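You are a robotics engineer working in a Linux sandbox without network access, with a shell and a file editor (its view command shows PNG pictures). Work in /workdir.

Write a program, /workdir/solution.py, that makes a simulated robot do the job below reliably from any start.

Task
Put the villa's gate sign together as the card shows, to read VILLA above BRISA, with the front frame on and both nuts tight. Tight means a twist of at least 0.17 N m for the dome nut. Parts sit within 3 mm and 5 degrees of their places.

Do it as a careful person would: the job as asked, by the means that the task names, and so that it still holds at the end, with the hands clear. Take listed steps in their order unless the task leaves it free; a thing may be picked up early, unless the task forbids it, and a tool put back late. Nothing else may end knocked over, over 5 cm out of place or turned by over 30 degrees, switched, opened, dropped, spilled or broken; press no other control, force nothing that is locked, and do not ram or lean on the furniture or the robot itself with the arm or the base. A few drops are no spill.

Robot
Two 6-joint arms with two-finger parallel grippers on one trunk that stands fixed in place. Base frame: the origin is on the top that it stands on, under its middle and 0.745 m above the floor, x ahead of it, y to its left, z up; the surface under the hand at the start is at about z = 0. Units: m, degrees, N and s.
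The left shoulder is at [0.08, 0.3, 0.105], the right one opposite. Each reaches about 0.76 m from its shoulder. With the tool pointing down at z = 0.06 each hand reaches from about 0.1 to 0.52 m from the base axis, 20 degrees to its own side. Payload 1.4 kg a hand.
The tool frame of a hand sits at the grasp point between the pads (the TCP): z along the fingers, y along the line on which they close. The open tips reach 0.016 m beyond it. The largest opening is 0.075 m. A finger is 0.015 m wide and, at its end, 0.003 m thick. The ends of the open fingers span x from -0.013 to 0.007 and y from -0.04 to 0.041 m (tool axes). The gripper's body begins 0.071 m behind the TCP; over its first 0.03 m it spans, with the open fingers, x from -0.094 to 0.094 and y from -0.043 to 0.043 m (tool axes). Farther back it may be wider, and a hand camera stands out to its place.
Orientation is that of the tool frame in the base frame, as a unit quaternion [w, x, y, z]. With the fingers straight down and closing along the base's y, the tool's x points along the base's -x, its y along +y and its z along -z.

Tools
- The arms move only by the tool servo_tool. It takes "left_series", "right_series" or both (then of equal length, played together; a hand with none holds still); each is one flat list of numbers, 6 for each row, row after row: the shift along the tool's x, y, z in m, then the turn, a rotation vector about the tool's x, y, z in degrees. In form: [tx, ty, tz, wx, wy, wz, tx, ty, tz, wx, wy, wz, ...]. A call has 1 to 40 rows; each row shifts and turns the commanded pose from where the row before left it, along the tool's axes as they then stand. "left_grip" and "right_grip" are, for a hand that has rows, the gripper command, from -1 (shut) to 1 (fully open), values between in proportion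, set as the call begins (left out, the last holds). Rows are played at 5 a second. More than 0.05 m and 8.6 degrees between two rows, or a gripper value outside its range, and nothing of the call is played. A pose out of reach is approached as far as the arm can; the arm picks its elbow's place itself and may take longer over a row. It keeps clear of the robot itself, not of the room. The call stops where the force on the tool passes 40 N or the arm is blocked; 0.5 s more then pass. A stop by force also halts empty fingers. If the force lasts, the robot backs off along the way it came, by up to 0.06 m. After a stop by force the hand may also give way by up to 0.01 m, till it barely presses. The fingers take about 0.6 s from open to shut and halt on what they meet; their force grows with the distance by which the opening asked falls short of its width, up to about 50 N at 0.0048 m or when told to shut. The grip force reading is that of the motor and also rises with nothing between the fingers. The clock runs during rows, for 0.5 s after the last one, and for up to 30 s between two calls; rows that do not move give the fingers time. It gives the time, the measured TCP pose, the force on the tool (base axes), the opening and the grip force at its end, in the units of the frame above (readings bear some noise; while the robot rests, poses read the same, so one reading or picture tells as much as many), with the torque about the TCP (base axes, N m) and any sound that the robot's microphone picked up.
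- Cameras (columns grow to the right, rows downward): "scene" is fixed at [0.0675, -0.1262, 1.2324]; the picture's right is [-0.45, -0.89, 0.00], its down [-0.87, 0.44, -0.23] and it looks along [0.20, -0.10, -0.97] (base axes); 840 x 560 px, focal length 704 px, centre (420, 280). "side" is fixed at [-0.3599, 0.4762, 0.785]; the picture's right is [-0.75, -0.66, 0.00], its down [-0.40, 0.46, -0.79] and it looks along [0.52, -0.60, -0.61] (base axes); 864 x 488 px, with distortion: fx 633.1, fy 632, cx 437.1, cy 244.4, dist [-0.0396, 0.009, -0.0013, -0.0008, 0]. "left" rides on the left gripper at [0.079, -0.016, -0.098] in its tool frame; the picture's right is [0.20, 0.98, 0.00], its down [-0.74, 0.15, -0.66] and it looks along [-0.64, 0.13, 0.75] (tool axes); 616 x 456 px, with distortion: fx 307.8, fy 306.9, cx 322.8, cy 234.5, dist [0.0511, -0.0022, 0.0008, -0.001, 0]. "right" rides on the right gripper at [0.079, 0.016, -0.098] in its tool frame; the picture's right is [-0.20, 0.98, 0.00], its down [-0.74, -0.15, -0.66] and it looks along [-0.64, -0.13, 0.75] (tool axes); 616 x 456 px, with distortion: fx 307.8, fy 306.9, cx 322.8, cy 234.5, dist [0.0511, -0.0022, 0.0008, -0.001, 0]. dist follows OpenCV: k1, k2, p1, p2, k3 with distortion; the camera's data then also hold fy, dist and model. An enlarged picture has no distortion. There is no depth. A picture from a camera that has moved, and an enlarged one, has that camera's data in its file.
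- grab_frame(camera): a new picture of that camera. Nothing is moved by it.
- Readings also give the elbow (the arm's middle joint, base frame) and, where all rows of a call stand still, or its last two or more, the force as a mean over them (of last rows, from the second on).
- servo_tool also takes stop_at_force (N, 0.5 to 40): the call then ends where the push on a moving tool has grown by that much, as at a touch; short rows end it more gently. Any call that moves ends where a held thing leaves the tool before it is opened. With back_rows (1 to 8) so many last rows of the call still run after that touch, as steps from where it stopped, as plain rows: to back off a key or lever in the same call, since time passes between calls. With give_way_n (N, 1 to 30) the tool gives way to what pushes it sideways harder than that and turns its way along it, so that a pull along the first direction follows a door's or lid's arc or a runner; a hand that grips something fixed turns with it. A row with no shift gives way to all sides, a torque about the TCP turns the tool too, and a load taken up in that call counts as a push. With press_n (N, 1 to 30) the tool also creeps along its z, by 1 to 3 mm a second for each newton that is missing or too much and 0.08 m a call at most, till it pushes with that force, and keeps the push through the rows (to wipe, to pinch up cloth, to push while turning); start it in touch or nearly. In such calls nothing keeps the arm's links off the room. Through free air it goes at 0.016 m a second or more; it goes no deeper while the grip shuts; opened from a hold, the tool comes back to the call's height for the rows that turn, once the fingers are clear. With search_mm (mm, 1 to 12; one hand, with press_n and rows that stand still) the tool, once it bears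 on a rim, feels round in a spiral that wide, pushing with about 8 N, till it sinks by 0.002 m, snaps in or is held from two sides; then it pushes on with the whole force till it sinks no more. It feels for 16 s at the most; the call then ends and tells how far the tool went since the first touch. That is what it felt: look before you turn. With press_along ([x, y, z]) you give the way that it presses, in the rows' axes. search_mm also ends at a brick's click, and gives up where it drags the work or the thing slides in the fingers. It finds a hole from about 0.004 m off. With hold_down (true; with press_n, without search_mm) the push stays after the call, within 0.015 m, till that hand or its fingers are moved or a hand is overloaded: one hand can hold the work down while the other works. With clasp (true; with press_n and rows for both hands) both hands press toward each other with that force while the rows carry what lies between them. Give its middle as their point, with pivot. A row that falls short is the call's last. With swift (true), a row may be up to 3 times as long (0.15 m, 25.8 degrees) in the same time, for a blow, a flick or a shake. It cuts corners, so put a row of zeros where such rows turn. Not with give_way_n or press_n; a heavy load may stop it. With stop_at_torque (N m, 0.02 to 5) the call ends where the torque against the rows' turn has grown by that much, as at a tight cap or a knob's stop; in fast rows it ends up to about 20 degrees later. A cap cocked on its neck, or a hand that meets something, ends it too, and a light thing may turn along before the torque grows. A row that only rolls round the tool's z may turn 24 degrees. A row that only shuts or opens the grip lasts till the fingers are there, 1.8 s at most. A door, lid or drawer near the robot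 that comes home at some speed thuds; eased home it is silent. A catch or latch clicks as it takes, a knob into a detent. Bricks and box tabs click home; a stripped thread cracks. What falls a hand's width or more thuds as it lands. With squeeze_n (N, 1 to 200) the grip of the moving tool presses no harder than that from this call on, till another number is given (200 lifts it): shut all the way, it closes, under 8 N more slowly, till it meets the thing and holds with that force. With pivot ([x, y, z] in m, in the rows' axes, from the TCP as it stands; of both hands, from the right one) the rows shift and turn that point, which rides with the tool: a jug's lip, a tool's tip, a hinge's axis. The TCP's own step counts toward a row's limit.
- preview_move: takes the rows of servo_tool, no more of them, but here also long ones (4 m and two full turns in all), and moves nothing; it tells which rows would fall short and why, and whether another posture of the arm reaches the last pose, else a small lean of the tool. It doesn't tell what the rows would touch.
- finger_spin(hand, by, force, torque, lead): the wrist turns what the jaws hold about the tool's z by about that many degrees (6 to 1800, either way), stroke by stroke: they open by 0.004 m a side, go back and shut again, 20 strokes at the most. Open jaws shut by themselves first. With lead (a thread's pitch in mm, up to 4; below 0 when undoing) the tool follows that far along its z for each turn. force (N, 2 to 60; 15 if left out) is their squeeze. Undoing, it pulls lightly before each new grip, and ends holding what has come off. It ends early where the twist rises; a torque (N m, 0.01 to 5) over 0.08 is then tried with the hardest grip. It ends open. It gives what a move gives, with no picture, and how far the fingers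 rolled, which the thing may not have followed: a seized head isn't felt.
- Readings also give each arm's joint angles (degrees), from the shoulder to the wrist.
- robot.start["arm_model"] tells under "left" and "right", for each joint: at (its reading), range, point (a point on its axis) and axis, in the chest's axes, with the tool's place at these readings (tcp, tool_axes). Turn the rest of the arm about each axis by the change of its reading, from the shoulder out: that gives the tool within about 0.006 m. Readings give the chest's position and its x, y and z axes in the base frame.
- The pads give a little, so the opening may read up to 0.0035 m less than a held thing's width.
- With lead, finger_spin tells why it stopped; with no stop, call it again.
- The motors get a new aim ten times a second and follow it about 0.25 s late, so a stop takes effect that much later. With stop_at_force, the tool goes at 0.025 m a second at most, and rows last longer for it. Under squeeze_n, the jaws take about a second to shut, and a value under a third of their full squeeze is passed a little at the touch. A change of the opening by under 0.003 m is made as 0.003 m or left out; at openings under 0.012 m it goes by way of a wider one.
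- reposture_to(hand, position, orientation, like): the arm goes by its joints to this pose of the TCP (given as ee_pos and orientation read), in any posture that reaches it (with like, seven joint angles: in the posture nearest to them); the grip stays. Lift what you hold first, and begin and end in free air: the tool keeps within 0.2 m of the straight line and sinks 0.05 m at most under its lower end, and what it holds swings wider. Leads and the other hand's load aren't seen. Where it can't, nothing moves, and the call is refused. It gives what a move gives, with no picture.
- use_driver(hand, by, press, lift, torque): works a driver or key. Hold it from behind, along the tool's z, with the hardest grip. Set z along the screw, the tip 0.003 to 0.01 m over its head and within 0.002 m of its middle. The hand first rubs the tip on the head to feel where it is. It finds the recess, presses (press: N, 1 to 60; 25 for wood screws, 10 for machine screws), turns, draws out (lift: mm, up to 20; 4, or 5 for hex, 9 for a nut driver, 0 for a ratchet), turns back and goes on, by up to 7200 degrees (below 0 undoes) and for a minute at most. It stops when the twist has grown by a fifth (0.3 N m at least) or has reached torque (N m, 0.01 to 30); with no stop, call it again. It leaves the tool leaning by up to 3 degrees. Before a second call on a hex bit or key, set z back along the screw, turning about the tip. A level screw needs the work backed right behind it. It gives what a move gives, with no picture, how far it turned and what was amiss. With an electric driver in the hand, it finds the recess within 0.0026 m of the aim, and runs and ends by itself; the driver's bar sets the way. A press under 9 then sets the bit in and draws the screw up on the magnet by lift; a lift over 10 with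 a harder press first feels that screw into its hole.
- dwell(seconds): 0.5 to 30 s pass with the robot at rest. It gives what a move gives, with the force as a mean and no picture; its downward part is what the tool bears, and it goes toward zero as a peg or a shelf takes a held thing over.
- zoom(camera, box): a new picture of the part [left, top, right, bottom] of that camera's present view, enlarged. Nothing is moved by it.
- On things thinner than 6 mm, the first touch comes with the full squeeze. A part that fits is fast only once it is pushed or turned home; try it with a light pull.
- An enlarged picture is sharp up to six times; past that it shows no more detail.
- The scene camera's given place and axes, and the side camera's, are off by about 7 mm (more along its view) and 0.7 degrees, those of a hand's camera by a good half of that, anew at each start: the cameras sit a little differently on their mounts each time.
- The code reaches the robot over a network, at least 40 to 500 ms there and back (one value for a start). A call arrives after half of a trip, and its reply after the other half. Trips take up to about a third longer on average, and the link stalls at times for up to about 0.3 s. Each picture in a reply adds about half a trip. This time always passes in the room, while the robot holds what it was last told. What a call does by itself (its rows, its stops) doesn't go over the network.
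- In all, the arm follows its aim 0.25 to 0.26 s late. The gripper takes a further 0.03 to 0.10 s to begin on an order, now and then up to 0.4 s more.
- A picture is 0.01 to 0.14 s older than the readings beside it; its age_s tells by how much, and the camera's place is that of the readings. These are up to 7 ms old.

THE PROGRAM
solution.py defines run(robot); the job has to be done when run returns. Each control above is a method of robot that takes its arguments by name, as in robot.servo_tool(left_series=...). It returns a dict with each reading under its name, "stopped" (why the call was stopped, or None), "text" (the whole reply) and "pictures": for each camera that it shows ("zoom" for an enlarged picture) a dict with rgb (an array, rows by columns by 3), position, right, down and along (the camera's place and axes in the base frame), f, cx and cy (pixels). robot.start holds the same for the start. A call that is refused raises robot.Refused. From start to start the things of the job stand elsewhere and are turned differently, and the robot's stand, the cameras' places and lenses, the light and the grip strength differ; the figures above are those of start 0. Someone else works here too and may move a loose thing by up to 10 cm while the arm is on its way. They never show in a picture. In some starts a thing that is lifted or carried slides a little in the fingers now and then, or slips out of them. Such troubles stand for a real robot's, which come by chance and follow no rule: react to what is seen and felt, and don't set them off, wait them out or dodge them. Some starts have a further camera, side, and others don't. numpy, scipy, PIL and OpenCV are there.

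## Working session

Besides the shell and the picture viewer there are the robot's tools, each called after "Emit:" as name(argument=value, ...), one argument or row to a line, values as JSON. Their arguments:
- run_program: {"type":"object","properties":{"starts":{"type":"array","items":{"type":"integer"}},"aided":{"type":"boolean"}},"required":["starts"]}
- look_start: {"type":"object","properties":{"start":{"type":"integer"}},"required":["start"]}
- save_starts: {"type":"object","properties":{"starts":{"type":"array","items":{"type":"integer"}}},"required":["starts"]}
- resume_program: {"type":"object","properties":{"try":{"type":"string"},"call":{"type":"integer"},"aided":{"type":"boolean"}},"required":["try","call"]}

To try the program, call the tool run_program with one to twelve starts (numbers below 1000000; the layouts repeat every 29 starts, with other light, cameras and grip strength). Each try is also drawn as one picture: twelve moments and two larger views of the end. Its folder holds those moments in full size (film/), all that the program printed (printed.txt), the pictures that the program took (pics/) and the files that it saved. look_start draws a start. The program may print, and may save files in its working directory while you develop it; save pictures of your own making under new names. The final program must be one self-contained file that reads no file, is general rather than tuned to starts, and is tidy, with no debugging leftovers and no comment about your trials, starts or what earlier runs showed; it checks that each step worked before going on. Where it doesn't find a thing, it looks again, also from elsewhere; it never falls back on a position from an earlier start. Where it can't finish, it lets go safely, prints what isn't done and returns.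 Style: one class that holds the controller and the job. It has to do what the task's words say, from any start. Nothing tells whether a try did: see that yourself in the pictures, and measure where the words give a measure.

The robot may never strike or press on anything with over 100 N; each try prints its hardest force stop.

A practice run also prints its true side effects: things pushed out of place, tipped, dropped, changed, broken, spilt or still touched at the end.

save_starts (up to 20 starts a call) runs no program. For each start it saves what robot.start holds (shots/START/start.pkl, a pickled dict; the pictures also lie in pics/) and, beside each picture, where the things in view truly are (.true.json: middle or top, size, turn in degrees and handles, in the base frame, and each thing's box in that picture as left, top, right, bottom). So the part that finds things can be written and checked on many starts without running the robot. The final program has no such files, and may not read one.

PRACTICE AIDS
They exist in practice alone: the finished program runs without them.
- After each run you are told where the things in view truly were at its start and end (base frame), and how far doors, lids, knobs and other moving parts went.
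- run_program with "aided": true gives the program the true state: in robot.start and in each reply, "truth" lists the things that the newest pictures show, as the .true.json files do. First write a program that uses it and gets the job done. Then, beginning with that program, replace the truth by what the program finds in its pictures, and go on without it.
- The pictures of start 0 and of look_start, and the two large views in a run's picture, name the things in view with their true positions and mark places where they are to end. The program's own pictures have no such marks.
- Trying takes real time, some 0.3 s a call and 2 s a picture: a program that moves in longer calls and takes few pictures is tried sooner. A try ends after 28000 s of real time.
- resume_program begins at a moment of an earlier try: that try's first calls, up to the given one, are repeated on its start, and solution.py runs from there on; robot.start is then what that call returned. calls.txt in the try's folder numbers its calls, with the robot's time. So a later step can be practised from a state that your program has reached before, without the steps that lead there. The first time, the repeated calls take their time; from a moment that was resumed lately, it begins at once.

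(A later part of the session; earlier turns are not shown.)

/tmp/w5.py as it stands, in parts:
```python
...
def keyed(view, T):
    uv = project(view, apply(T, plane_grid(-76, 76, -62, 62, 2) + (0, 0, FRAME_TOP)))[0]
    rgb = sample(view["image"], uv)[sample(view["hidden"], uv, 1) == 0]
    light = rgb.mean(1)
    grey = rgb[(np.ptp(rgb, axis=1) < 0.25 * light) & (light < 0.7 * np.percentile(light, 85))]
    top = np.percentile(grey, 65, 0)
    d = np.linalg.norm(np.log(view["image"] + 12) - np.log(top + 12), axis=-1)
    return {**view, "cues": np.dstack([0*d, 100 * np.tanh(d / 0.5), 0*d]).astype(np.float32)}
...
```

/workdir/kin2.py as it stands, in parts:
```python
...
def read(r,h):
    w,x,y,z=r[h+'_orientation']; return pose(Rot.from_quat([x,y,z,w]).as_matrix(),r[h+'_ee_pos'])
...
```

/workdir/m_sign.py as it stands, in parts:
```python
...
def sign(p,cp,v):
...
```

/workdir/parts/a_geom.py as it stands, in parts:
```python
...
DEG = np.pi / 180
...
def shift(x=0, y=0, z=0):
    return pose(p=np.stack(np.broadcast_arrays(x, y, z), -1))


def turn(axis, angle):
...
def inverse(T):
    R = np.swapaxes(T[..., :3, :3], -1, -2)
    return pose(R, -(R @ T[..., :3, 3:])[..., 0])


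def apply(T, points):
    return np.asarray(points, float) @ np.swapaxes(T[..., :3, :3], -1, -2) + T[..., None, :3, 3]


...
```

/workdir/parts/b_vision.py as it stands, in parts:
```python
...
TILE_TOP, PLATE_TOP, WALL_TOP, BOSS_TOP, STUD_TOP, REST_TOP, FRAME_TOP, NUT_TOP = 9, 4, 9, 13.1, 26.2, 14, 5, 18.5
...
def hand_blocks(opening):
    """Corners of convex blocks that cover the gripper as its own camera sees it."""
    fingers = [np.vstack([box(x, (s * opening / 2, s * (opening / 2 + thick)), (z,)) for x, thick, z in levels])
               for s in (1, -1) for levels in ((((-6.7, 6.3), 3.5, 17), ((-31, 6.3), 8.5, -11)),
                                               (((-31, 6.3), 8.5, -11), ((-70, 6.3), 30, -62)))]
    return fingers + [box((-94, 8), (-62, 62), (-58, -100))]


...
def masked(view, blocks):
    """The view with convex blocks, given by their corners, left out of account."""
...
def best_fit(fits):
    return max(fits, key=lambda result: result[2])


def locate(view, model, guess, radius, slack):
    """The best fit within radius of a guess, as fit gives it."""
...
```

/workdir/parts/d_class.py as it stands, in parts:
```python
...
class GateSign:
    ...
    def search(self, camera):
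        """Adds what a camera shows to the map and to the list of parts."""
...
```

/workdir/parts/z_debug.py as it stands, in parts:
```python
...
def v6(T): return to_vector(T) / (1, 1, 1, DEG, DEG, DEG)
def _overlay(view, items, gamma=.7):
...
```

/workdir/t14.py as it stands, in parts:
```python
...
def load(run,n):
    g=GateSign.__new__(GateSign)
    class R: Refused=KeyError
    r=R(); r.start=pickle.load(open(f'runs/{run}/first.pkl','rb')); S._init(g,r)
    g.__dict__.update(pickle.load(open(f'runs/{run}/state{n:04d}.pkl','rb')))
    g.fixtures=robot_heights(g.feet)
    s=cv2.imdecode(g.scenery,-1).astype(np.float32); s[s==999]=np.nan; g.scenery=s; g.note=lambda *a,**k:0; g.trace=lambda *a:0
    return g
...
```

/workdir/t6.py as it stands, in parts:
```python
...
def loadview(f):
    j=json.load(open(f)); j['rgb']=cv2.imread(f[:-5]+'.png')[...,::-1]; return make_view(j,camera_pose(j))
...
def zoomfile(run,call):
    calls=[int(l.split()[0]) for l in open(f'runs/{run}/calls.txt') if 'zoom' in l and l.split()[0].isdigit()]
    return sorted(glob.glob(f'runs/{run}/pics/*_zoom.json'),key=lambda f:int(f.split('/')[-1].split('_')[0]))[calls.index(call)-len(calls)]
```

```bash
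cd /workdir; sed -n 780,1143p parts/d_class.py; cat parts/z_debug.py; cat /tmp/w2.py
```

```text
    def slot_pose(slot, x=None):
        row, i = slot
        return shift((i - 2) * PITCH if x is None else x, ROW_Y * (1 - 2 * row), PLATE_TOP)

    def open_slots(self):
        """Rows are filled from an end, so that all their play is left for the last tile."""
        slots = []
        for row in (0, 1):
            empty = [i for i in range(5) if (row, i) not in self.tiles]
            slots += [(row, i) for i in sorted({empty[0], empty[-1]})] if empty else []
        return slots

    def slot_cost(self, slot):
        """Starting a row from its second end is a last resort, as its last tile then goes between two others."""
        row, i = slot
        laid = [k for r, k in self.tiles if r == row]
        return 30 * (bool(laid) and i - 1 not in laid and i + 1 not in laid)

    def lay_tile(self, hand, slot, place):
        """Lowers the held tile into its row a little clear of its neighbour and then slides it up against that.

        A row's last tile that stays up on the end wall is pushed inward until the others have made room.
        """
        row, i = slot
        part = self.held
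        low = max([T[0, 3] + 30 for (r, k), T in self.tiles.items() if r == row and k < i], default=15 - TRAY_END)
        high = min([T[0, 3] - 30 for (r, k), T in self.tiles.items() if r == row and k > i], default=TRAY_END - 15)
        left, right = (k in (-1, 5) or (row, k) in self.tiles for k in (i - 1, i + 1))
        outward = 1 if i > 2 else -1
        if left and right:
            offsets = (0.8, 1.8, 2.8, 0, -1) if i in (0, 4) else (0, 0.8, -0.8, 1.6, -1.6)
            entries = (low + high) / 2 + np.multiply(offsets, outward)
        else:
            entries = low + np.array([3, 5, 7]) if left else high - np.array([3, 5, 7])
        place = self.slot_pose(slot, entries[0])
        self.note(f"slot {slot} low {low:.2f} high {high:.2f}")  #D
        self.carry(hand, place)
        self.hold_over(hand, place, 24, 3)
        for entry in entries:
            place = self.slot_pose(slot, entry)
            self.hold_over(hand, place, 12, 0.6 if left and right else 0.8)
            target = self.tool_for(shift(z=max(WALL_TOP - PLATE_TOP - self.tips_over_load(), 0)) @ place)
            if 1.8 <= self.sink(hand, target) < 5.8 and left and right:
                self.slide(hand, -9 * outward, (0, 0, 0, 0, 0))
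                self.trace(f"wedged to {self.height_over(hand, target):.2f}")  #D
            if self.height_over(hand, target) < 1.8:
                break
        else:
            raise RuntimeError("the tile does not go down into its row")
        self.slide(hand, 0 if left == right else low - entry - 6 if left else high - entry + 6, (0, 0, 1, 2.5, 2.5))
        self.release(hand, 6)
        self.check_tile(hand, part, slot)

    def slide(self, hand, push, depths):
        """Pushes the held tile along its row and eases off again, with the command at a few depths on the way."""
        self.nudge(hand, *[self.sign["pose"][:3, :3] @ (push * share / 3, 0, -depth)
                           for share, depth in zip((1, 2, 3, 3, 2), depths)])

    def check_tile(self, hand, part, slot):
        """Measures how the new tile and the others of its row lie."""
        view = self.look(hand)
        self.sight(hand, self.sign, 6, view)
        neighbours = [(other, T) for other, T in self.tiles.items() if other[0] == slot[0]]
        for other, guess in [(slot, self.slot_pose(slot))] + neighbours:
            T, share, count = locate(view, laid_tile_edges, self.sign["pose"] @ guess, 4, (3, 3, 1.5, 2, 0.7, 3))
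            T = inverse(self.sign["pose"]) @ T
            off = to_vector(inverse(self.slot_pose(other)) @ T)
            self.note(f"tile {other} off {off / (1, 1, 1, DEG, DEG, DEG)} {share:.2f} {count}", view if other == slot else None, [(laid_tile_edges, self.sign["pose"] @ T)])  #D
            seen = share > 0.5 and count > 40
            if seen and (np.abs(off) < (3.2, 1.5, 1.6, 2.8 * DEG, 4 * DEG, 3 * DEG)).all():
                self.tiles[other] = level(T, PLATE_TOP)
            elif seen or other == slot:
                self.tiles.pop(other, None)
                raise RuntimeError("a tile does not lie flat in its place")
        self.loose = [other for other in self.loose if other is not part]

    def fit_frame(self, hand, _, place):
        """Lowers the held frame until both its eyes are well down the studs, lets go and checks that it lies flat."""
        part = self.held
        self.carry(hand, place)
        self.hold_over(hand, place, 30, 3, STUD_X)
        for _ in range(4):
            self.hold_over(hand, place, 17, 0.7, STUD_X)
            self.sink(hand, self.tool_for(shift(z=max(-self.tips_over_load(), 0)) @ place))
            self.watch(hand, 4)
            self.note(f"frame at {v6(inverse(place) @ self.on_sign(hand))}")  #D
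            if apply(self.on_sign(hand), box((-STUD_X, STUD_X), (0,)))[:, 2].max() < BOSS_TOP + 8:
                break
            self.rise(hand, 12)
        else:
            raise RuntimeError("the frame does not go over the studs")
        self.release(hand, 10)
        if not self.check_frame(hand, part, 6):
            raise RuntimeError("the frame does not lie flat on the sign")

    def check_frame(self, hand, part, radius):
        """Takes the frame as mounted if, and tells whether, it is seen flat on the tiles and centred on the studs."""
        view, seated, self.framed = self.look(hand), False, True
        with suppress(RuntimeError):
            self.sight(hand, self.sign, radius, view)
            place = self.sign["pose"] @ shift(z=BOSS_TOP)
            T, share, count = locate(view, window_edges, place, 4, (2, 2, 4, 3, 3, 2))
            off = np.abs(to_vector(inverse(place) @ T))
            self.note(f"frame off {v6(inverse(place) @ T)} {share:.2f} {count}", view, [(window_edges, T)])  #D
            seated = share > 0.62 and count > 60 and bool((off < (3, 2.2, 3, 2 * DEG, 1.5 * DEG, 1.5 * DEG)).all())
        self.framed = seated
        self.loose = [other for other in self.loose if other is not part or not seated]
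        return seated

    def wrench(self, end, yaw, z):
        """Tool poses with the fingertips round a stud at a height."""
        return self.sign["pose"] @ flat(STUD_X * end, 0, yaw, z) @ DOWN @ shift(z=-TIP)

    def stroke(self, hand, end):
        """The widest clockwise arc about a stud that a hand can follow, as a list of turns."""
        yaws = np.arange(0, -720, -7) * DEG
        q = self.joints_for(hand, self.wrench(end, yaws, NUT_SEAT + 8))
        fine = leeway(q) > 12 * DEG
        fine[fine] = self.room(hand, q[fine], self.surroundings(), hand_points(44, 25)) > 6
        return max(np.split(yaws, np.flatnonzero(~fine)), key=len)[1:]

    def twist(self, hand, end, angles, **options):
        """Turns the hand about a stud through angles, following the thread. Tells whether a torque stop ended it."""
        axis = self.sign["pose"] @ shift(STUD_X * end)
        path = self.joints_for(hand, axis @ flat(0, 0, angles, angles / (2 * np.pi)) @ inverse(axis) @ self.tool(hand))
        path = path[np.logical_and.accumulate(leeway(path) > DEG)]
        return len(path) > 0 and self.play(hand, path + self.aim[hand] - self.joints(hand), **options)

    def touch_stud(self, hand, place, tolerance):
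        """Presses the held nut lightly down at a place over a stud. Returns how high the fingertips then are."""
        self.hold_over(hand, place, 4, tolerance, 12)
        self.sink(hand, self.tool_for(shift(z=-5.5) @ place))
        return self.tip_height(hand)

    def start_nut(self, hand, end, _):
        """Sets the held nut on its stud and gives it a first turn.

        The nut's face first feels the stud's top, beside a finger so that it cannot swivel. That tells how far along
        the camera's line of sight the nut really is, and it shows afterward whether it has dropped onto the thread.
        """
        part, yaws = self.held, self.stroke(hand, end)
        place = flat(STUD_X * end, 0, yaws[0] - yaw_of(inverse(part["hold"]) @ DOWN), STUD_TOP)
        self.carry(hand, place)
        self.hold_over(hand, place, 16, 3, 12)
        top = self.touch_stud(hand, shift(-7.5 * np.sin(yaws[0]), 7.5 * np.cos(yaws[0])) @ place, 1.2)
        nut = self.tool(hand) @ part["hold"]
        ray, error = (nut - self.eye(hand))[:3, 3], np.clip(self.on_sign(hand)[2, 3] - STUD_TOP + 0.3, -2.5, 2.5)
        part["hold"] = inverse(self.tool(hand)) @ pose(p=-ray * error / ray[2]) @ nut
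        self.trace(f"depth error {error:.2f}")  #D
        for k, radius in enumerate([0, 0] + [1] * 3 + [2] * 5):
            self.rise(hand, 6)
            drop = top - self.touch_stud(hand, shift(radius * np.cos(2.4 * k), radius * np.sin(2.4 * k)) @ place, 0.5)
            self.trace(f"drop {drop:.2f}")  #D
            if drop > 1.4:
                break
        else:
            raise RuntimeError("the nut does not go onto its stud")
        self.held, self.nuts[end] = None, False
        self.loose = [other for other in self.loose if other is not part]
        self.twist(hand, end, yaws[1:] - yaws[0], stop_at_torque=0.15)
        self.grip(hand, 44)
        self.wind(hand, end)

    def nut_height(self, hand, end, guess):
        """Measures how high the nut sits on its stud."""
        T = self.sign["pose"] @ shift(STUD_X * end, 0, guess)
        view = self.look(hand, apply(T, [(0, 0, FACE["nut"])])[0], 26)
        T, share, _ = locate(view, nut_edges, T, 4, (0.4, 0.4, 3, 0.01, 0.01, 0.01))
        x, y, z = (inverse(self.sign["pose"]) @ T)[:3, 3]
        self.note(f"nut at {x:.2f} {y:.2f} {z:.2f} {share:.2f} sign {v6(self.sign['pose'])[[0, 1, 5]]}", view, [(nut_edges, T)])  #D
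        if share < 0.4 or np.hypot(x - STUD_X * end, y) > 3:
            del self.nuts[end]
            raise RuntimeError("the nut is not on its stud")
        return z

    def wind(self, hand, end):
        """Winds a nut down its stud stroke by stroke, with open fingers on each way back, and pulls it tight."""
        yaws, heights, idle, stopped = self.stroke(hand, end), [STUD_TOP - 2.5], [0.05], False
        for _ in range(8 + round(2200 * DEG / np.ptp(yaws))):
            def goal():
                return self.wrench(end, yaws[0], heights[-1] + 4)

            def look():
                self.sight(hand, self.sign, 5)

            back = self.joints_for(hand, self.wrench(end, yaws[::-2], heights[-1] + 12))
            back = back[back[:, 5] < self.joints(hand)[5]]
            self.arrive(hand, list(back + self.lag[hand]) + [self.posture(hand, goal()) + self.lag[hand]], 12, 1)
            look()
            heights.append(self.nut_height(hand, end, heights[-1] - 0.5))
            if self.miss(hand, goal(), 12) > 1.2:
                self.hover(hand, goal, 0, 1.2, look, 12)
            seated = heights[-1] < NUT_SEAT + 2.5 and (stopped or heights[-1] > heights[-2] - 0.12)
            self.grip(hand, 0, 6, 200 if seated else 15)
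            if seated:
                self.nuts[end] = self.tighten(hand, end, np.clip(np.median(idle), 0, 0.25))
            else:
                stopped = self.twist(hand, end, yaws[1:] - yaws[0], stop_at_torque=0.15)
                idle += [] if stopped else [self.torque(hand)]
                self.trace(f"stroke stopped {stopped} J6 {self.joints(hand)[5] / DEG:.0f} t6 {self.torque(hand):.2f} M {self.reading[hand + '_wrist_torque']} F {self.reading[hand + '_force']} w {self.opening(hand):.1f}")  #D
            self.grip(hand, 44)
            if self.nuts[end]:
                return self.rise(hand)
        raise RuntimeError("the nut does not get tight")

    def torque(self, hand):
        """The twist about the wrist's last axis, where the friction of the other joints does not enter."""
        wrist = self.read_pose(hand) @ inverse(FLANGE)
        lever = (self.read_pose(hand) - wrist)[:3, 3] / 1000
        return -(self.reading[hand + "_wrist_torque"] + np.cross(lever, self.reading[hand + "_force"])) @ wrist[:3, 0]

    def tighten(self, hand, end, friction):
        """Turns in small steps until the twist is well over what is asked, or turns the sign or slips the fingers."""
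        before, twists = yaw_of(self.sign["pose"]), [0]
        for _ in range(30):
            self.twist(hand, end, np.array([-2, -2]) * DEG)
            twists.append(self.torque(hand) - friction)
            self.trace(f"tighten J6 {self.joints(hand)[5] / DEG:.1f} t6 {self.torque(hand):.2f} - {friction:.2f} M {self.reading[hand + '_wrist_torque']} F {self.reading[hand + '_force']} sign {v6(self.sign['pose'])[[0, 1, 5]]}")  #D
            if np.mean(twists[-2:]) > TIGHT:
                return True
            if twists[-1] > 0.2:
                self.sight(hand, self.sign, 5)
                if np.sin(before - yaw_of(self.sign["pose"])) > 2 * DEG:
                    return True
        return bool(np.convolve(twists, np.ones(4) / 4).max() > 0.75 * TIGHT)

    def resume_nut(self, end):
        """Comes back to a nut that is on its stud but not yet tight."""
        hand = max(SIDE, key=lambda hand: len(self.stroke(hand, end)))
        self.take_turn(hand)
        self.travel(hand, self.posture(hand, self.wrench(end, self.stroke(hand, end)[0], STUD_TOP + HOVER)), 44)
        self.sight(hand, self.sign, 25)
        self.wind(hand, end)

    # ---- the order of work

    def jobs(self):
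        """What may be mounted next: (part, places on the sign, the step, the step's argument, extra cost by hand)."""
        if len(self.tiles) < 10:
            return [(part, [self.slot_pose(slot)], self.lay_tile, slot, dict.fromkeys(SIDE, self.slot_cost(slot)))
                    for slot in self.open_slots() for part in self.loose if part["letter"] == WORDS[slot[0]][slot[1]]]
        if not self.framed:
            return [(part, flat(0, 0, np.array([0, np.pi]), BOSS_TOP), self.fit_frame, None, dict.fromkeys(SIDE, 0))
                    for part in self.loose if part["kind"] == "frame"]
        for part in self.loose:
            if part["kind"] == "toppled nut":
                angle = 60 * DEG if part["tilt"] < 105 * DEG else min(part["tilt"] - 90 * DEG, 86 * DEG)
                tipped = shift(z=BELLY) @ turn(1, -angle) @ shift(z=-BELLY)
                places = inverse(self.sign["pose"]) @ self.stages(part, self.heights([part]))[::7] @ tipped
                return [(part, places, None, None, dict.fromkeys(SIDE, 0))]
        strokes = {(hand, end): len(self.stroke(hand, end)) for hand in SIDE for end in (1, -1)}
        return [(part, flat(STUD_X * end, 0, np.arange(0, 360, 15) * DEG, STUD_TOP), self.start_nut, end,
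                 {hand: 300 / strokes[hand, end] - 10 if strokes[hand, end] > 9 else np.inf for hand in SIDE})
                for part in self.loose if part["kind"] == "nut" for end in (1, -1) if end not in self.nuts]

    def stray(self, part):
        """Whether a loose part lies on the sign, where it is in the way."""
        x, y, _ = (inverse(self.sign["pose"]) @ part["pose"])[:3, 3]
        return abs(x) < 100 + 15 * (part["kind"] != "frame") and abs(y) < 72 and part["pose"][2, 3] > 2

    def next_move(self, cramped=False):
        """The cheapest move that the present step of the job allows, with the way to finish it.

        Where no move leaves the hand room to spare, a cramped one is tried: the soft arm just stops on what it meets.
        """
        sign = self.sign["pose"] = self.sign["mapped"]
        moves, detours = [], []
        strays = [(part, [np.eye(4)], None, None, dict.fromkeys(SIDE, np.inf)) for part in self.loose
                  if self.stray(part) and part["kind"] != "frame"]
        for part, places, finish, where, extra in strays or self.jobs():
            goals, heights = sign @ np.array(places), self.heights([part], 0 if cramped else 2)
            heights -= np.minimum(0.3 * heights, 4 * cramped)
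            move, picks, ends = self.plan(part, goals, heights, extra)
            moves.append((move, part, finish, where))
            least = min(cost.min() for cost in picks.values())
            detours.append((least, (part, goals, heights, picks, ends), finish, where))
        for least, problem, finish, where in sorted(detours, key=lambda item: item[0]):
            if least + 11 < min(move[0] for move, *_ in moves):
                moves.append((self.detour(*problem), problem[0], finish, where))
        best = min(moves, key=lambda item: item[0][0], default=[[np.inf]])
        if np.isfinite(best[0][0]):
            return best
        if not cramped:
            return self.next_move(True)
        missing = ", ".join(self.missing())
        raise RuntimeError(f"not found: {missing}" if missing else "no part is within reach")

    def advance(self):
        """Makes the next move. A grasp or a place that has failed counts as costlier from then on."""
        self.sign["pose"] = self.sign["mapped"]
        for end, tight in self.nuts.items():
            if not tight:
                return self.resume_nut(end)
        move, part, finish, where = self.next_move()
        hand, grasp, target, final = move[1:]
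        self.note(f"== {part['kind']} {part['letter']} at {np.round(v6(part['pose'])[[0, 1, 2, 5]])} {hand} cost {move[0]:.1f} grasp {grasp['width']} {grasp['cost']:.1f} to {where if final and finish != self.fit_frame else np.round(v6(target)[[0, 1, 5]])}", loud=True)  #D
        self.take_turn(hand)
        tool = part["pose"] @ grasp["tool"]
        if not any(other == hand and np.allclose(tool, T) for other, T, _ in self.avoided):
            self.avoided.append((hand, tool, self.penalty(hand, tool)))
            if self.avoided[-1][2]:
                self.trace(f"penalty {self.avoided[-1][2]}")  #D
                return
        self.avoided.append((hand, tool, 25))
        self.pick(hand, part, grasp)
        if not self.held:
            return
        self.avoided[-1] = hand, target @ grasp["tool"], 8
        if final and finish:
            finish(hand, where, inverse(self.sign["mapped"]) @ target)
        else:
            self.set_down(hand, target)
        self.avoided.pop()

    def let_go(self):
        """Sets down whatever is held and lifts both hands clear."""
        for _ in range(3):
            with suppress(*self.troubles):
                if self.held:
                    self.put_aside(self.held["hand"])
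        if self.held:
            hand = self.held["hand"]
            with suppress(*self.troubles):
                load = apply(self.tool(hand) @ self.held["hold"], UNDERSIDE[self.held["kind"]])
                self.sink(hand, shift(z=-max(headroom(self.heights([self.held]), load), 0)) @ self.tool(hand))
            with suppress(*self.troubles):
                self.release(hand, 12)
        for hand in SIDE:
            with suppress(*self.troubles):
                if self.tip_height(hand) < HOVER:
                    if self.reading[hand + "_finger_force"] > 5:
                        self.grip(hand, min(self.opening(hand) + 12, 75))
                    self.rise(hand)

    def undone(self):
        tiles, tight = len(self.tiles), sum(self.nuts.values())
        return ([f"{10 - tiles} tiles"] * (tiles < 10) + ["the frame"] * (not self.framed)
                + [f"{2 - tight} nuts"] * (tight < 2))

    def run(self):
        """Works on until the job is done, or until many moves and setbacks have brought no headway."""
        best, idle, surveyed = 0, 0, False
        while self.undone() and idle < 60:
            try:
                (self.advance if surveyed else self.survey)()
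                idle, surveyed = idle + 1, True
            except self.troubles as trouble:
                print("Setback:", trouble)
                self.note(f"SETBACK {trouble}")  #D
                self.trace(__import__("traceback").format_exc()) if not isinstance(trouble, RuntimeError) else 0  #D
                idle, surveyed = idle + 5, False
                self.let_go()
            mounted = len(self.tiles) + self.framed + len(self.nuts) + sum(self.nuts.values())
            if mounted > best:
                best, idle = mounted, 0
        for hand in SIDE:
            with suppress(*self.troubles):
                self.park(hand)
        undone = ", ".join(self.undone())
        print(f"Not done: {undone}" if undone else "The sign is together and both nuts are tight.")


def run(robot):
    GateSign(robot).run()


import pickle, os, time, sys
np.set_printoptions(precision=2, suppress=True, linewidth=200)
def v6(T): return to_vector(T) / (1, 1, 1, DEG, DEG, DEG)
def _overlay(view, items, gamma=.7):
    im = (255 * (view['image'][..., 2::-1] / 255.) ** gamma).astype(np.uint8).copy()
    im[view['hidden'] > 0] = im[view['hidden'] > 0] // 4 * 3 + np.array([50, 0, 0], np.uint8)
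    for model, T in items:
        pts, n, tg, good = find_edges(view, T, model, .7)
        if not len(pts): continue
        uv, d = project(view, apply(T, pts)); e = np.abs(((tg - uv) * n).sum(1)) * d / view['f']
        for p, g, ee, dd in zip(uv, good, e, d):
            cv2.circle(im, tuple(int(a) for a in (p - .5) * 16), 18, (0, 255, 0) if g and ee < 2.5 * np.hypot(.5 * dd / view['f'], .1) else (0, 0, 255), -1, cv2.LINE_AA, 4)
    return im
def _trace(self, text):
    with open('trace.txt', 'a') as f: f.write(f"{self.count if hasattr(self,'count') else 0} {self.reading.get('clock', 0):.0f}s {text}\n")
def _note(self, text, view=None, items=(), loud=False, chart=False):
    self.notes = getattr(self, 'notes', 0) + 1
    _trace(self, (f'[{self.notes}] ' if view is not None or chart else '') + text)
    if loud and getattr(self, 'verbose', False): print(text)
    if view is not None:
        im = _overlay(view, items); cv2.putText(im, f'{self.notes} {text[:12]}', (4, 16), 0, .5, (0, 0, 255), 1, cv2.LINE_AA)
        cv2.imwrite(f'n{self.notes:04d}.jpg', im, [cv2.IMWRITE_JPEG_QUALITY, 85])
    if chart:
        H = self.heights(); im = cv2.applyColorMap(np.uint8(np.minimum(np.sqrt(H) * 16, 255)), cv2.COLORMAP_JET)
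        cv2.imwrite(f'n{self.notes:04d}.jpg', np.ascontiguousarray(np.swapaxes(im, 0, 1)[::-1, ::-1]))
    if loud or chart:
        state = {k: v for k, v in self.__dict__.items() if k not in ('robot', 'troubles', 'fixtures', 'lens', 'reading', 'scenery') and not callable(v)}
        state['scenery'] = cv2.imencode('.png', np.nan_to_num(self.scenery, nan=999).astype(np.uint16))[1]
        pickle.dump(state, open(f"state{self.count:04d}.pkl", 'wb'))
GateSign.note, GateSign.trace = _note, _trace
def _odd(self, reply):
    usual = ('left_', 'right_', 'clock', 'chest', 'text', 'pictures', 'stopped', 'truth')
    extra = {k: str(v)[:90] for k, v in reply.items() if not k.startswith(usual) and 'allow a turn' not in k and 'every row' not in k and 'times; it' not in k}
    if extra or reply.get('stopped'): self.trace(f"ODD {extra} {reply.get('stopped')}")
    if os.path.exists('/workdir/verbose'): self.trace(reply['text'])
GateSign.odd = _odd
_init = GateSign.__init__
def _resume(self, robot):
    path = '/workdir/resume.txt'
    if robot.start.get('clock', 0) > 1 and os.path.exists(path):
        d, n = open(path).read().split()[:2]
        first = pickle.load(open(f'{d}/first.pkl', 'rb')); start = robot.start
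        class R: pass
        r = R(); r.start = first; r.Refused = robot.Refused; _init(self, r); self.robot = robot
        self.__dict__.update(pickle.load(open(f'{d}/state{int(n):04d}.pkl', 'rb')))
        for part in self.loose + [self.sign]:
            part.setdefault('cover', None); part['tilt'] = part.get('tilt', 0) * (part['kind'] == 'toppled nut')
        self.fixtures = robot_heights(self.feet)
        if 'frame' in self.__dict__: self.framed = self.__dict__.pop('frame') is not None
        s = cv2.imdecode(self.scenery, -1).astype(np.float32); s[s == 999] = np.nan; self.scenery = s
        self.reading.update(robot.servo_tool(left_series=[0.] * 6)); self.count += 1
        survey = self.survey
        def skip(): del self.survey
        self.survey = skip
    else:
        first = robot.start; _init(self, robot)
    pickle.dump({k: v for k, v in first.items() if k != 'truth'}, open('first.pkl', 'wb'))
GateSign.__init__ = _resume
from t14 import *
from w import window_edges
import re,os,sys
for d in sorted(glob.glob('runs/04[268]_*'))+sorted(glob.glob('runs/03[789]_*')):
    run=d[5:]
    if not os.path.exists(d+'/trace.txt'): continue
    L=open(d+'/trace.txt').read().splitlines()
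    hand=None; last=None
    for i,l in enumerate(L):
        if '== ' in l: hand='left' if ' left ' in l else 'right'; st=int(l.split()[0])
        if re.search(r'tile \(\d, \d\) off',l) and '[' in l.split()[2]: last=(int(l.split()[0]),hand)
        if 'frame off' in l:
            res=[]
            for n,h,fr,op in ((int(l.split()[0]),hand,True,24),(*last,False,64)) if last else ():
                try:
                    g=load(run,st); v=loadview(zoomfile(run,n))
                except Exception as e: print(run,e); continue
                g.frame=np.eye(4) if fr else None
                tool=v['pose']@inverse(g.mount[h]); v=masked(v,[apply(tool,b) for b in hand_blocks(op)])
                T,sh,c=best_fit([locate(v,g.sign_model,g.sign['mapped']@shift(x,y,z),25,(30,30,20,5,5,5)) for x,y,z in ((0,0,0),(0,0,15),(0,0,-15),(20,0,0),(-20,0,0),(0,20,0),(0,-20,0))])
                T,sh,c=locate(v,g.sign_model,T,4,(4,4,4,1,1,1))
                P=T@shift(z=BOSS_TOP)
                F,s2,c2=locate(v,window_edges,P,4,(2,2,4,3,3,2))
                res.append(f"sign {sh:.2f} {v6(inverse(P)@F)} {s2:.2f} {c2}")
            print(run[:15],' | '.join(res),flush=True)
```

```bash
cd /workdir; cat t14.py; cat > /tmp/w6.py <<'EOF'
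from t14 import *
import re,os,sys
sys.path.insert(0,'/tmp')
from w5 import face_edges, keyed
def fitk(v,P):
    k=keyed(v,P)
    R=[locate(k,face_edges,P@shift(z=z)@turn(0,a*DEG),12,(6,6,8,6,6,6)) for z,a in ((0,0),(13,10),(13,-10))]
    return best_fit(R)
for d in sorted(glob.glob('runs/04[268]_*'))+sorted(glob.glob('runs/03[789]_*')):
    run=d[5:]
    if not os.path.exists(d+'/trace.txt'): continue
    L=open(d+'/trace.txt').read().splitlines()
    hand=None; last=None
    for i,l in enumerate(L):
        if '== ' in l: hand='left' if ' left ' in l else 'right'; st=int(l.split()[0])
        if re.search(r'tile \(\d, \d\) off',l) and '[' in l.split()[2]: last=(int(l.split()[0]),hand)
        if 'frame off' in l:
            res=[]
            for n,h,fr,op in ((int(l.split()[0]),hand,True,24),(*last,False,64)) if last else ():
                try:
                    g=load(run,st); v=loadview(zoomfile(run,n))
                except Exception as e: print(run,e); continue
                g.framed=fr
                tool=v['pose']@inverse(g.mount[h]); v=masked(v,[apply(tool,b) for b in hand_blocks(op)])
                T,sh,c=best_fit([locate(v,g.sign_model,g.sign['mapped']@shift(x,y,z),25,(30,30,20,5,5,5)) for x,y,z in ((0,0,0),(0,0,15),(0,0,-15),(20,0,0),(-20,0,0),(0,20,0),(0,-20,0))])
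                T,sh,c=locate(v,g.sign_model,T,4,(4,4,4,1,1,1))
                P=T@shift(z=BOSS_TOP)
                try:
                    F,s2,c2=fitk(v,P)
                    res.append(f"sign {sh:.2f} {np.round(v6(inverse(P)@F),1)} {s2:.2f} {c2}")
                except Exception as e: res.append(repr(e))
            print(run[:15],' | '.join(res),flush=True)
EOF
export PYTHONPATH=.:$PYTHONPATH; timeout 560 python3 /tmp/w6.py 2>&1 | cut -c1-200
```

```text
from t6 import *
import pickle
def load(run,n):
    g=GateSign.__new__(GateSign)
    class R: Refused=KeyError
    r=R(); r.start=pickle.load(open(f'runs/{run}/first.pkl','rb')); S._init(g,r)
    g.__dict__.update(pickle.load(open(f'runs/{run}/state{n:04d}.pkl','rb')))
    g.fixtures=robot_heights(g.feet)
    s=cv2.imdecode(g.scenery,-1).astype(np.float32); s[s==999]=np.nan; g.scenery=s; g.note=lambda *a,**k:0; g.trace=lambda *a:0
    return g
if __name__=='__main__':
  g=load('035_start20',611); part=g.loose[1]; g.avoided=[]
  (part,places,_,_,extra),=g.jobs(); goals=g.sign['pose']@places; H=g.heights([part]); G=GRASPS[part['kind']]
  for hand in SIDE:
    print(hand, g.effort(hand,part['pose'][None],G,H,'points',4)[0].reshape(-1,5).T)
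    print(g.effort(hand,goals,G,H,'closed',4).min(0).reshape(-1,5).T)
  for lean in (35,41,45,-35,-41,-45,-48):
    gr=make_grasps([((0,0,9),0,25.5,42,0,True,90)],[lean])[0]; P=apply(gr['tool'],gr['points']); i=(P[:,2]-HAND_MARGIN).argmin(); print(lean,P[i,2],gr['points'][i])
  for n,yaw in ((523,93),(529,93),(541,93),(543,93),(556,93),(558,93),(584,0),(611,0),(691,0),(589,0),(591,0)):
    v=loadview(zoomfile('035_start20',n)); g0=(244,-54) if yaw else (226,-97) if n>600 else (224,-35)
    g0=spot(v,'nut',0,np.repeat(g0,2)+(-50,50,-50,50))[0][1][:2,3]; res=[]
    for tilt in (110,120,130,140,150) if yaw else (180,):
        T=turn(1,tilt*DEG)@shift(z=-8); rest=shift(z=12)@T
        T,sh,c=locate(v,partial(nut_edges,rest=rest),flat(*g0,yaw*DEG),6,(6,6,10,3,10,30 if yaw else .01))
        res.append((c,sh,np.arccos((T@rest)[2,2])/DEG,(T@rest)[2,3]))
    print(n,np.array(max(res)))
042_start24 sign 0.87 [ 0.3 -0.4  0.2  0.4  0.5 -0.1] 0.93 194 | sign 0.91 [-0.5 -9.3 -3.6 -0.1 -0.1  0. ] 0.60 136
042_start25 sign 0.87 [ 0.1  0.4  0.4 -0.2 -0.2 -0.1] 0.91 216 | sign 0.93 [-5.9 -3.5 -1.5  4.9 -1.  -1. ] 0.41 82
042_start26 sign 0.84 [ 0.8  0.3 -0.2  0.1  0.2 -0. ] 0.93 197 | sign 0.95 [-1.5 -7.1  1.1 10.  -1.8  1. ] 0.56 108
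042_start29 sign 0.83 [ 1.   0.7  0.5 -0.1  0.1  0.1] 0.61 135 | sign 0.96 [ 14.8 -10.7  -7.2   7.8  -0.6   0.5] 0.43 76
042_start30 sign 0.85 [-0.4 -0.  -0.3 -0.1 -0.3 -0.2] 0.90 182 | sign 0.92 [ 6.1  6.4 -3.9  0.2 -0.3 -0. ] 0.32 86
042_start38 sign 0.88 [ 1.3 -0.2  0.5 -0.3 -0.3 -0. ] 0.93 201 | sign 0.95 [-0.   3.1  0.6 -6.4  1.2  0.4] 0.39 72
042_start42 sign 0.76 [-0.5  0.3 -0.3  0.3  0.  -0.2] 0.95 195 | sign 0.94 [-4.  -8.5 -6.   4.5 -0.7  0.2] 0.44 67
042_start48 sign 0.87 [ 0.6 -0.3  0.1  0.3  0.4 -0.1] 0.91 197 | sign 0.92 [-0.  -3.6 -1.4  0.4  0.8  0.1] 0.39 67
046_start1031 sign 0.86 [ 0.5  0.2  0.6 -0.1  0.3 -0.2] 0.89 194 | sign 0.90 [ 1.7 -8.2 -7.4  2.5 -0.5  0.3] 0.43 106
046_start2032 sign 0.88 [ 0.4 -0.1  0.   0.  -0.1 -0.2] 0.92 186 | sign 0.93 [ 2.2 -9.  -4.   1.   0.9 -0.2] 0.51 126
046_start3036 sign 0.84 [ 0.8 -0.2  0.2  0.2  0.3 -0.1] 0.95 198 | sign 0.85 [-1.3 -9.2 -2.7 -1.2  0.2 -0. ] 0.54 119
046_start4040 sign 0.83 [ 0.6 -0.2  0.1  0.   0.1  0.1] 0.95 192 | sign 0.87 [ 1.4 -8.9 -5.7  6.1 -0.   0.1] 0.52 89
046_start5055 sign 0.87 [ 0.5 -0.2  0.3 -0.2  0.   0. ] 0.92 215 | sign 0.95 [ 4.5 -0.5  5.5  2.3 -2.  -0.3] 0.42 76
046_start6072 sign 0.84 [-0.2 -0.2  0.2 -0.  -0.4 -0.2] 0.93 200 | sign 0.52 [ -5.7   0.3 -13.5  -3.7  -2.3  -0.7] 0.49 63
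046_start7074 sign 0.85 [ 0.7 -0.8  0.4  0.  -0.1  0. ] 0.95 217 | sign 0.88 [-1.7 -3.4 -2.5  0.2 -1.   0.2] 0.41 103
046_start8075 sign 0.85 [-0.3  0.8  0.2 -0.3 -0.5 -0.2] 0.92 195 | sign 0.91 [ 6.9 -1.4  7.4  8.1 -1.9  0. ] 0.39 60
048_start11603 sign 0.81 [ 0.6  0.2  0.2 -0.1 -0.1 -0.1] 0.94 201 | sign 0.89 [-1.  -2.6 -1.7  1.6 -2.6  1.2] 0.39 60
048_start11633 sign 0.83 [-0.3 -0.3  0.1  0.1 -0.3 -0.1] 0.95 194 | sign 0.94 [-5.2 -0.2 -1.1 -0.3 -4.2  2.1] 0.41 68
048_start11663 sign 0.80 [-0.4  0.   0.1  0.2 -0.4 -0. ] 0.95 200 | sign 0.80 [ 1.9 -8.3 -4.4 -0.4  0.4 -0.3] 0.46 123
048_start11693 sign 0.81 [ 0.2  0.3 -0.4  0.3  0.5  0. ] 0.83 188 | sign 0.84 [ 5.8 -1.1 -5.5  0.1  1.4  0.7] 0.52 146
048_start11723 sign 0.87 [ 1.4 -0.1  1.4 -0.5 -0.1 -0.1] 0.89 192 | sign 0.91 [ 0.1 -9.1 -4.8  7.   0.  -0.1] 0.43 109
048_start11795 sign 0.86 [-0.4 -0.  -0.1 -0.1 -0.3 -0.4] 0.95 204 | sign 0.92 [-0.3  3.8  4.1 -4.2  3.5 -1.9] 0.36 53
048_start11831 sign 0.83 [-0.9  0.4 -0.1 -0.  -0.5  0. ] 0.95 189 | sign 0.91 [-1.3 -9.  -3.   0.1 -0.4  0. ] 0.50 124
037_start13 sign 0.87 [-0.   1.  -0.1  0.   0.  -0. ] 0.95 188 | sign 0.96 [ 4.   3.7 -0.3 -7.6 -0.2  0.2] 0.36 51
037_start14 sign 0.87 [ 0.1  0.4  0.1  0.  -0.2 -0.3] 0.96 196 | sign 0.80 [ 4.5 -1.3 -4.3 -0.1  1.6  0.4] 0.52 146
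037_start20 sign 0.83 [ 0.5 -0.4 -0.1  0.6  0.4  0. ] 0.93 204 | sign 0.89 [-1.9  1.5 -3.5 -1.3 -1.5 -0.1] 0.44 105
037_start23 sign 0.87 [ 0.2 -0.5  0.2  0.4  0.4  0.3] 0.91 199 | sign 0.90 [10.3 -8.9 -6.9  5.8  0.6 -0. ] 0.48 96
037_start6 sign 0.75 [-0.7 -0.   0.6  1.3  0.4 -0.2] 0.84 205 | sign 0.85 [ 0.9 -8.6 -6.5  4.1  0.3 -0.3] 0.40 100
037_start7 sign 0.90 [ 0.3 -0.3  0.4 -0.4 -0.4 -0. ] 0.91 203 | sign 0.90 [-1.1 -0.9  0.8  0.5 -4.6  0. ] 0.41 101
039_start17 sign 0.85 [-1.  -0.2  0.1  0.1 -0.3 -0.1] 0.93 199 | sign 0.93 [-0.7  3.3  2.5 -3.5  1.5 -1.7] 0.38 58
039_start21 sign 0.80 [ 0.2  0.1 -0.3 -0.   0.  -0.2] 0.89 195 | sign 0.94 [-3.2 -9.8 -0.2 -0.8 -2.8 -0.2] 0.51 70
039_start22 sign 0.86 [ 0.5  0.2  0.4 -0.  -0.4 -0.2] 0.91 191 | sign 0.86 [ 5.  -1.4 -4.7  0.3  1.7  0.9] 0.49 133
039_start23 sign 0.83 [-0.6  0.5 -0.2  0.2 -0.4 -0.2] 0.96 198 | sign 0.96 [ 1.6 -2.2 -4.1 -1.   0.3  0. ] 0.43 66
039_start28 sign 0.85 [-0.5 -0.5  0.   0.4 -0.1 -0.2] 0.91 184 | sign 0.88 [-1.  -8.8 -6.   6.5 -0.2  0.4] 0.46 119
```

```bash
cd /workdir; cat > /tmp/w7.py <<'EOF'
from t14 import *
import re,os,sys
sys.path.insert(0,'/tmp')
from w5 import face_edges, keyed
out=[]
for run in ('042_start29','048_start11693','037_start6'):
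    L=open(f'runs/{run}/trace.txt').read().splitlines()
    for i,l in enumerate(L):
        if '== ' in l: hand='left' if ' left ' in l else 'right'; st=int(l.split()[0])
        if 'frame off' in l:
            g=load(run,st); v=loadview(zoomfile(run,int(l.split()[0]))); g.framed=True
            tool=v['pose']@inverse(g.mount[hand]); v=masked(v,[apply(tool,b) for b in hand_blocks(24)])
            T,sh,c=best_fit([locate(v,g.sign_model,g.sign['mapped']@shift(x,y,z),25,(30,30,20,5,5,5)) for x,y,z in ((0,0,0),(0,0,15),(0,0,-15),(20,0,0),(-20,0,0),(0,20,0),(0,-20,0))])
            P=T@shift(z=BOSS_TOP); k=keyed(v,P)
            F,s,c=locate(k,face_edges,P,12,(6,6,8,6,6,6)); print(run,s,c)
            a=S._overlay(v,[]); k['image']=np.dstack([k['cues'][...,1]*2]*3)
            out.append(np.vstack([a,S._overlay(k,[(face_edges,F)])]))
cv2.imwrite('view/a.png',np.hstack(out))
EOF
export PYTHONPATH=.:$PYTHONPATH; python3 /tmp/w7.py
```

```text
042_start29 0.6181818181818182 136
048_start11693 0.8122270742358079 186
037_start6 0.8448979591836735 207
```

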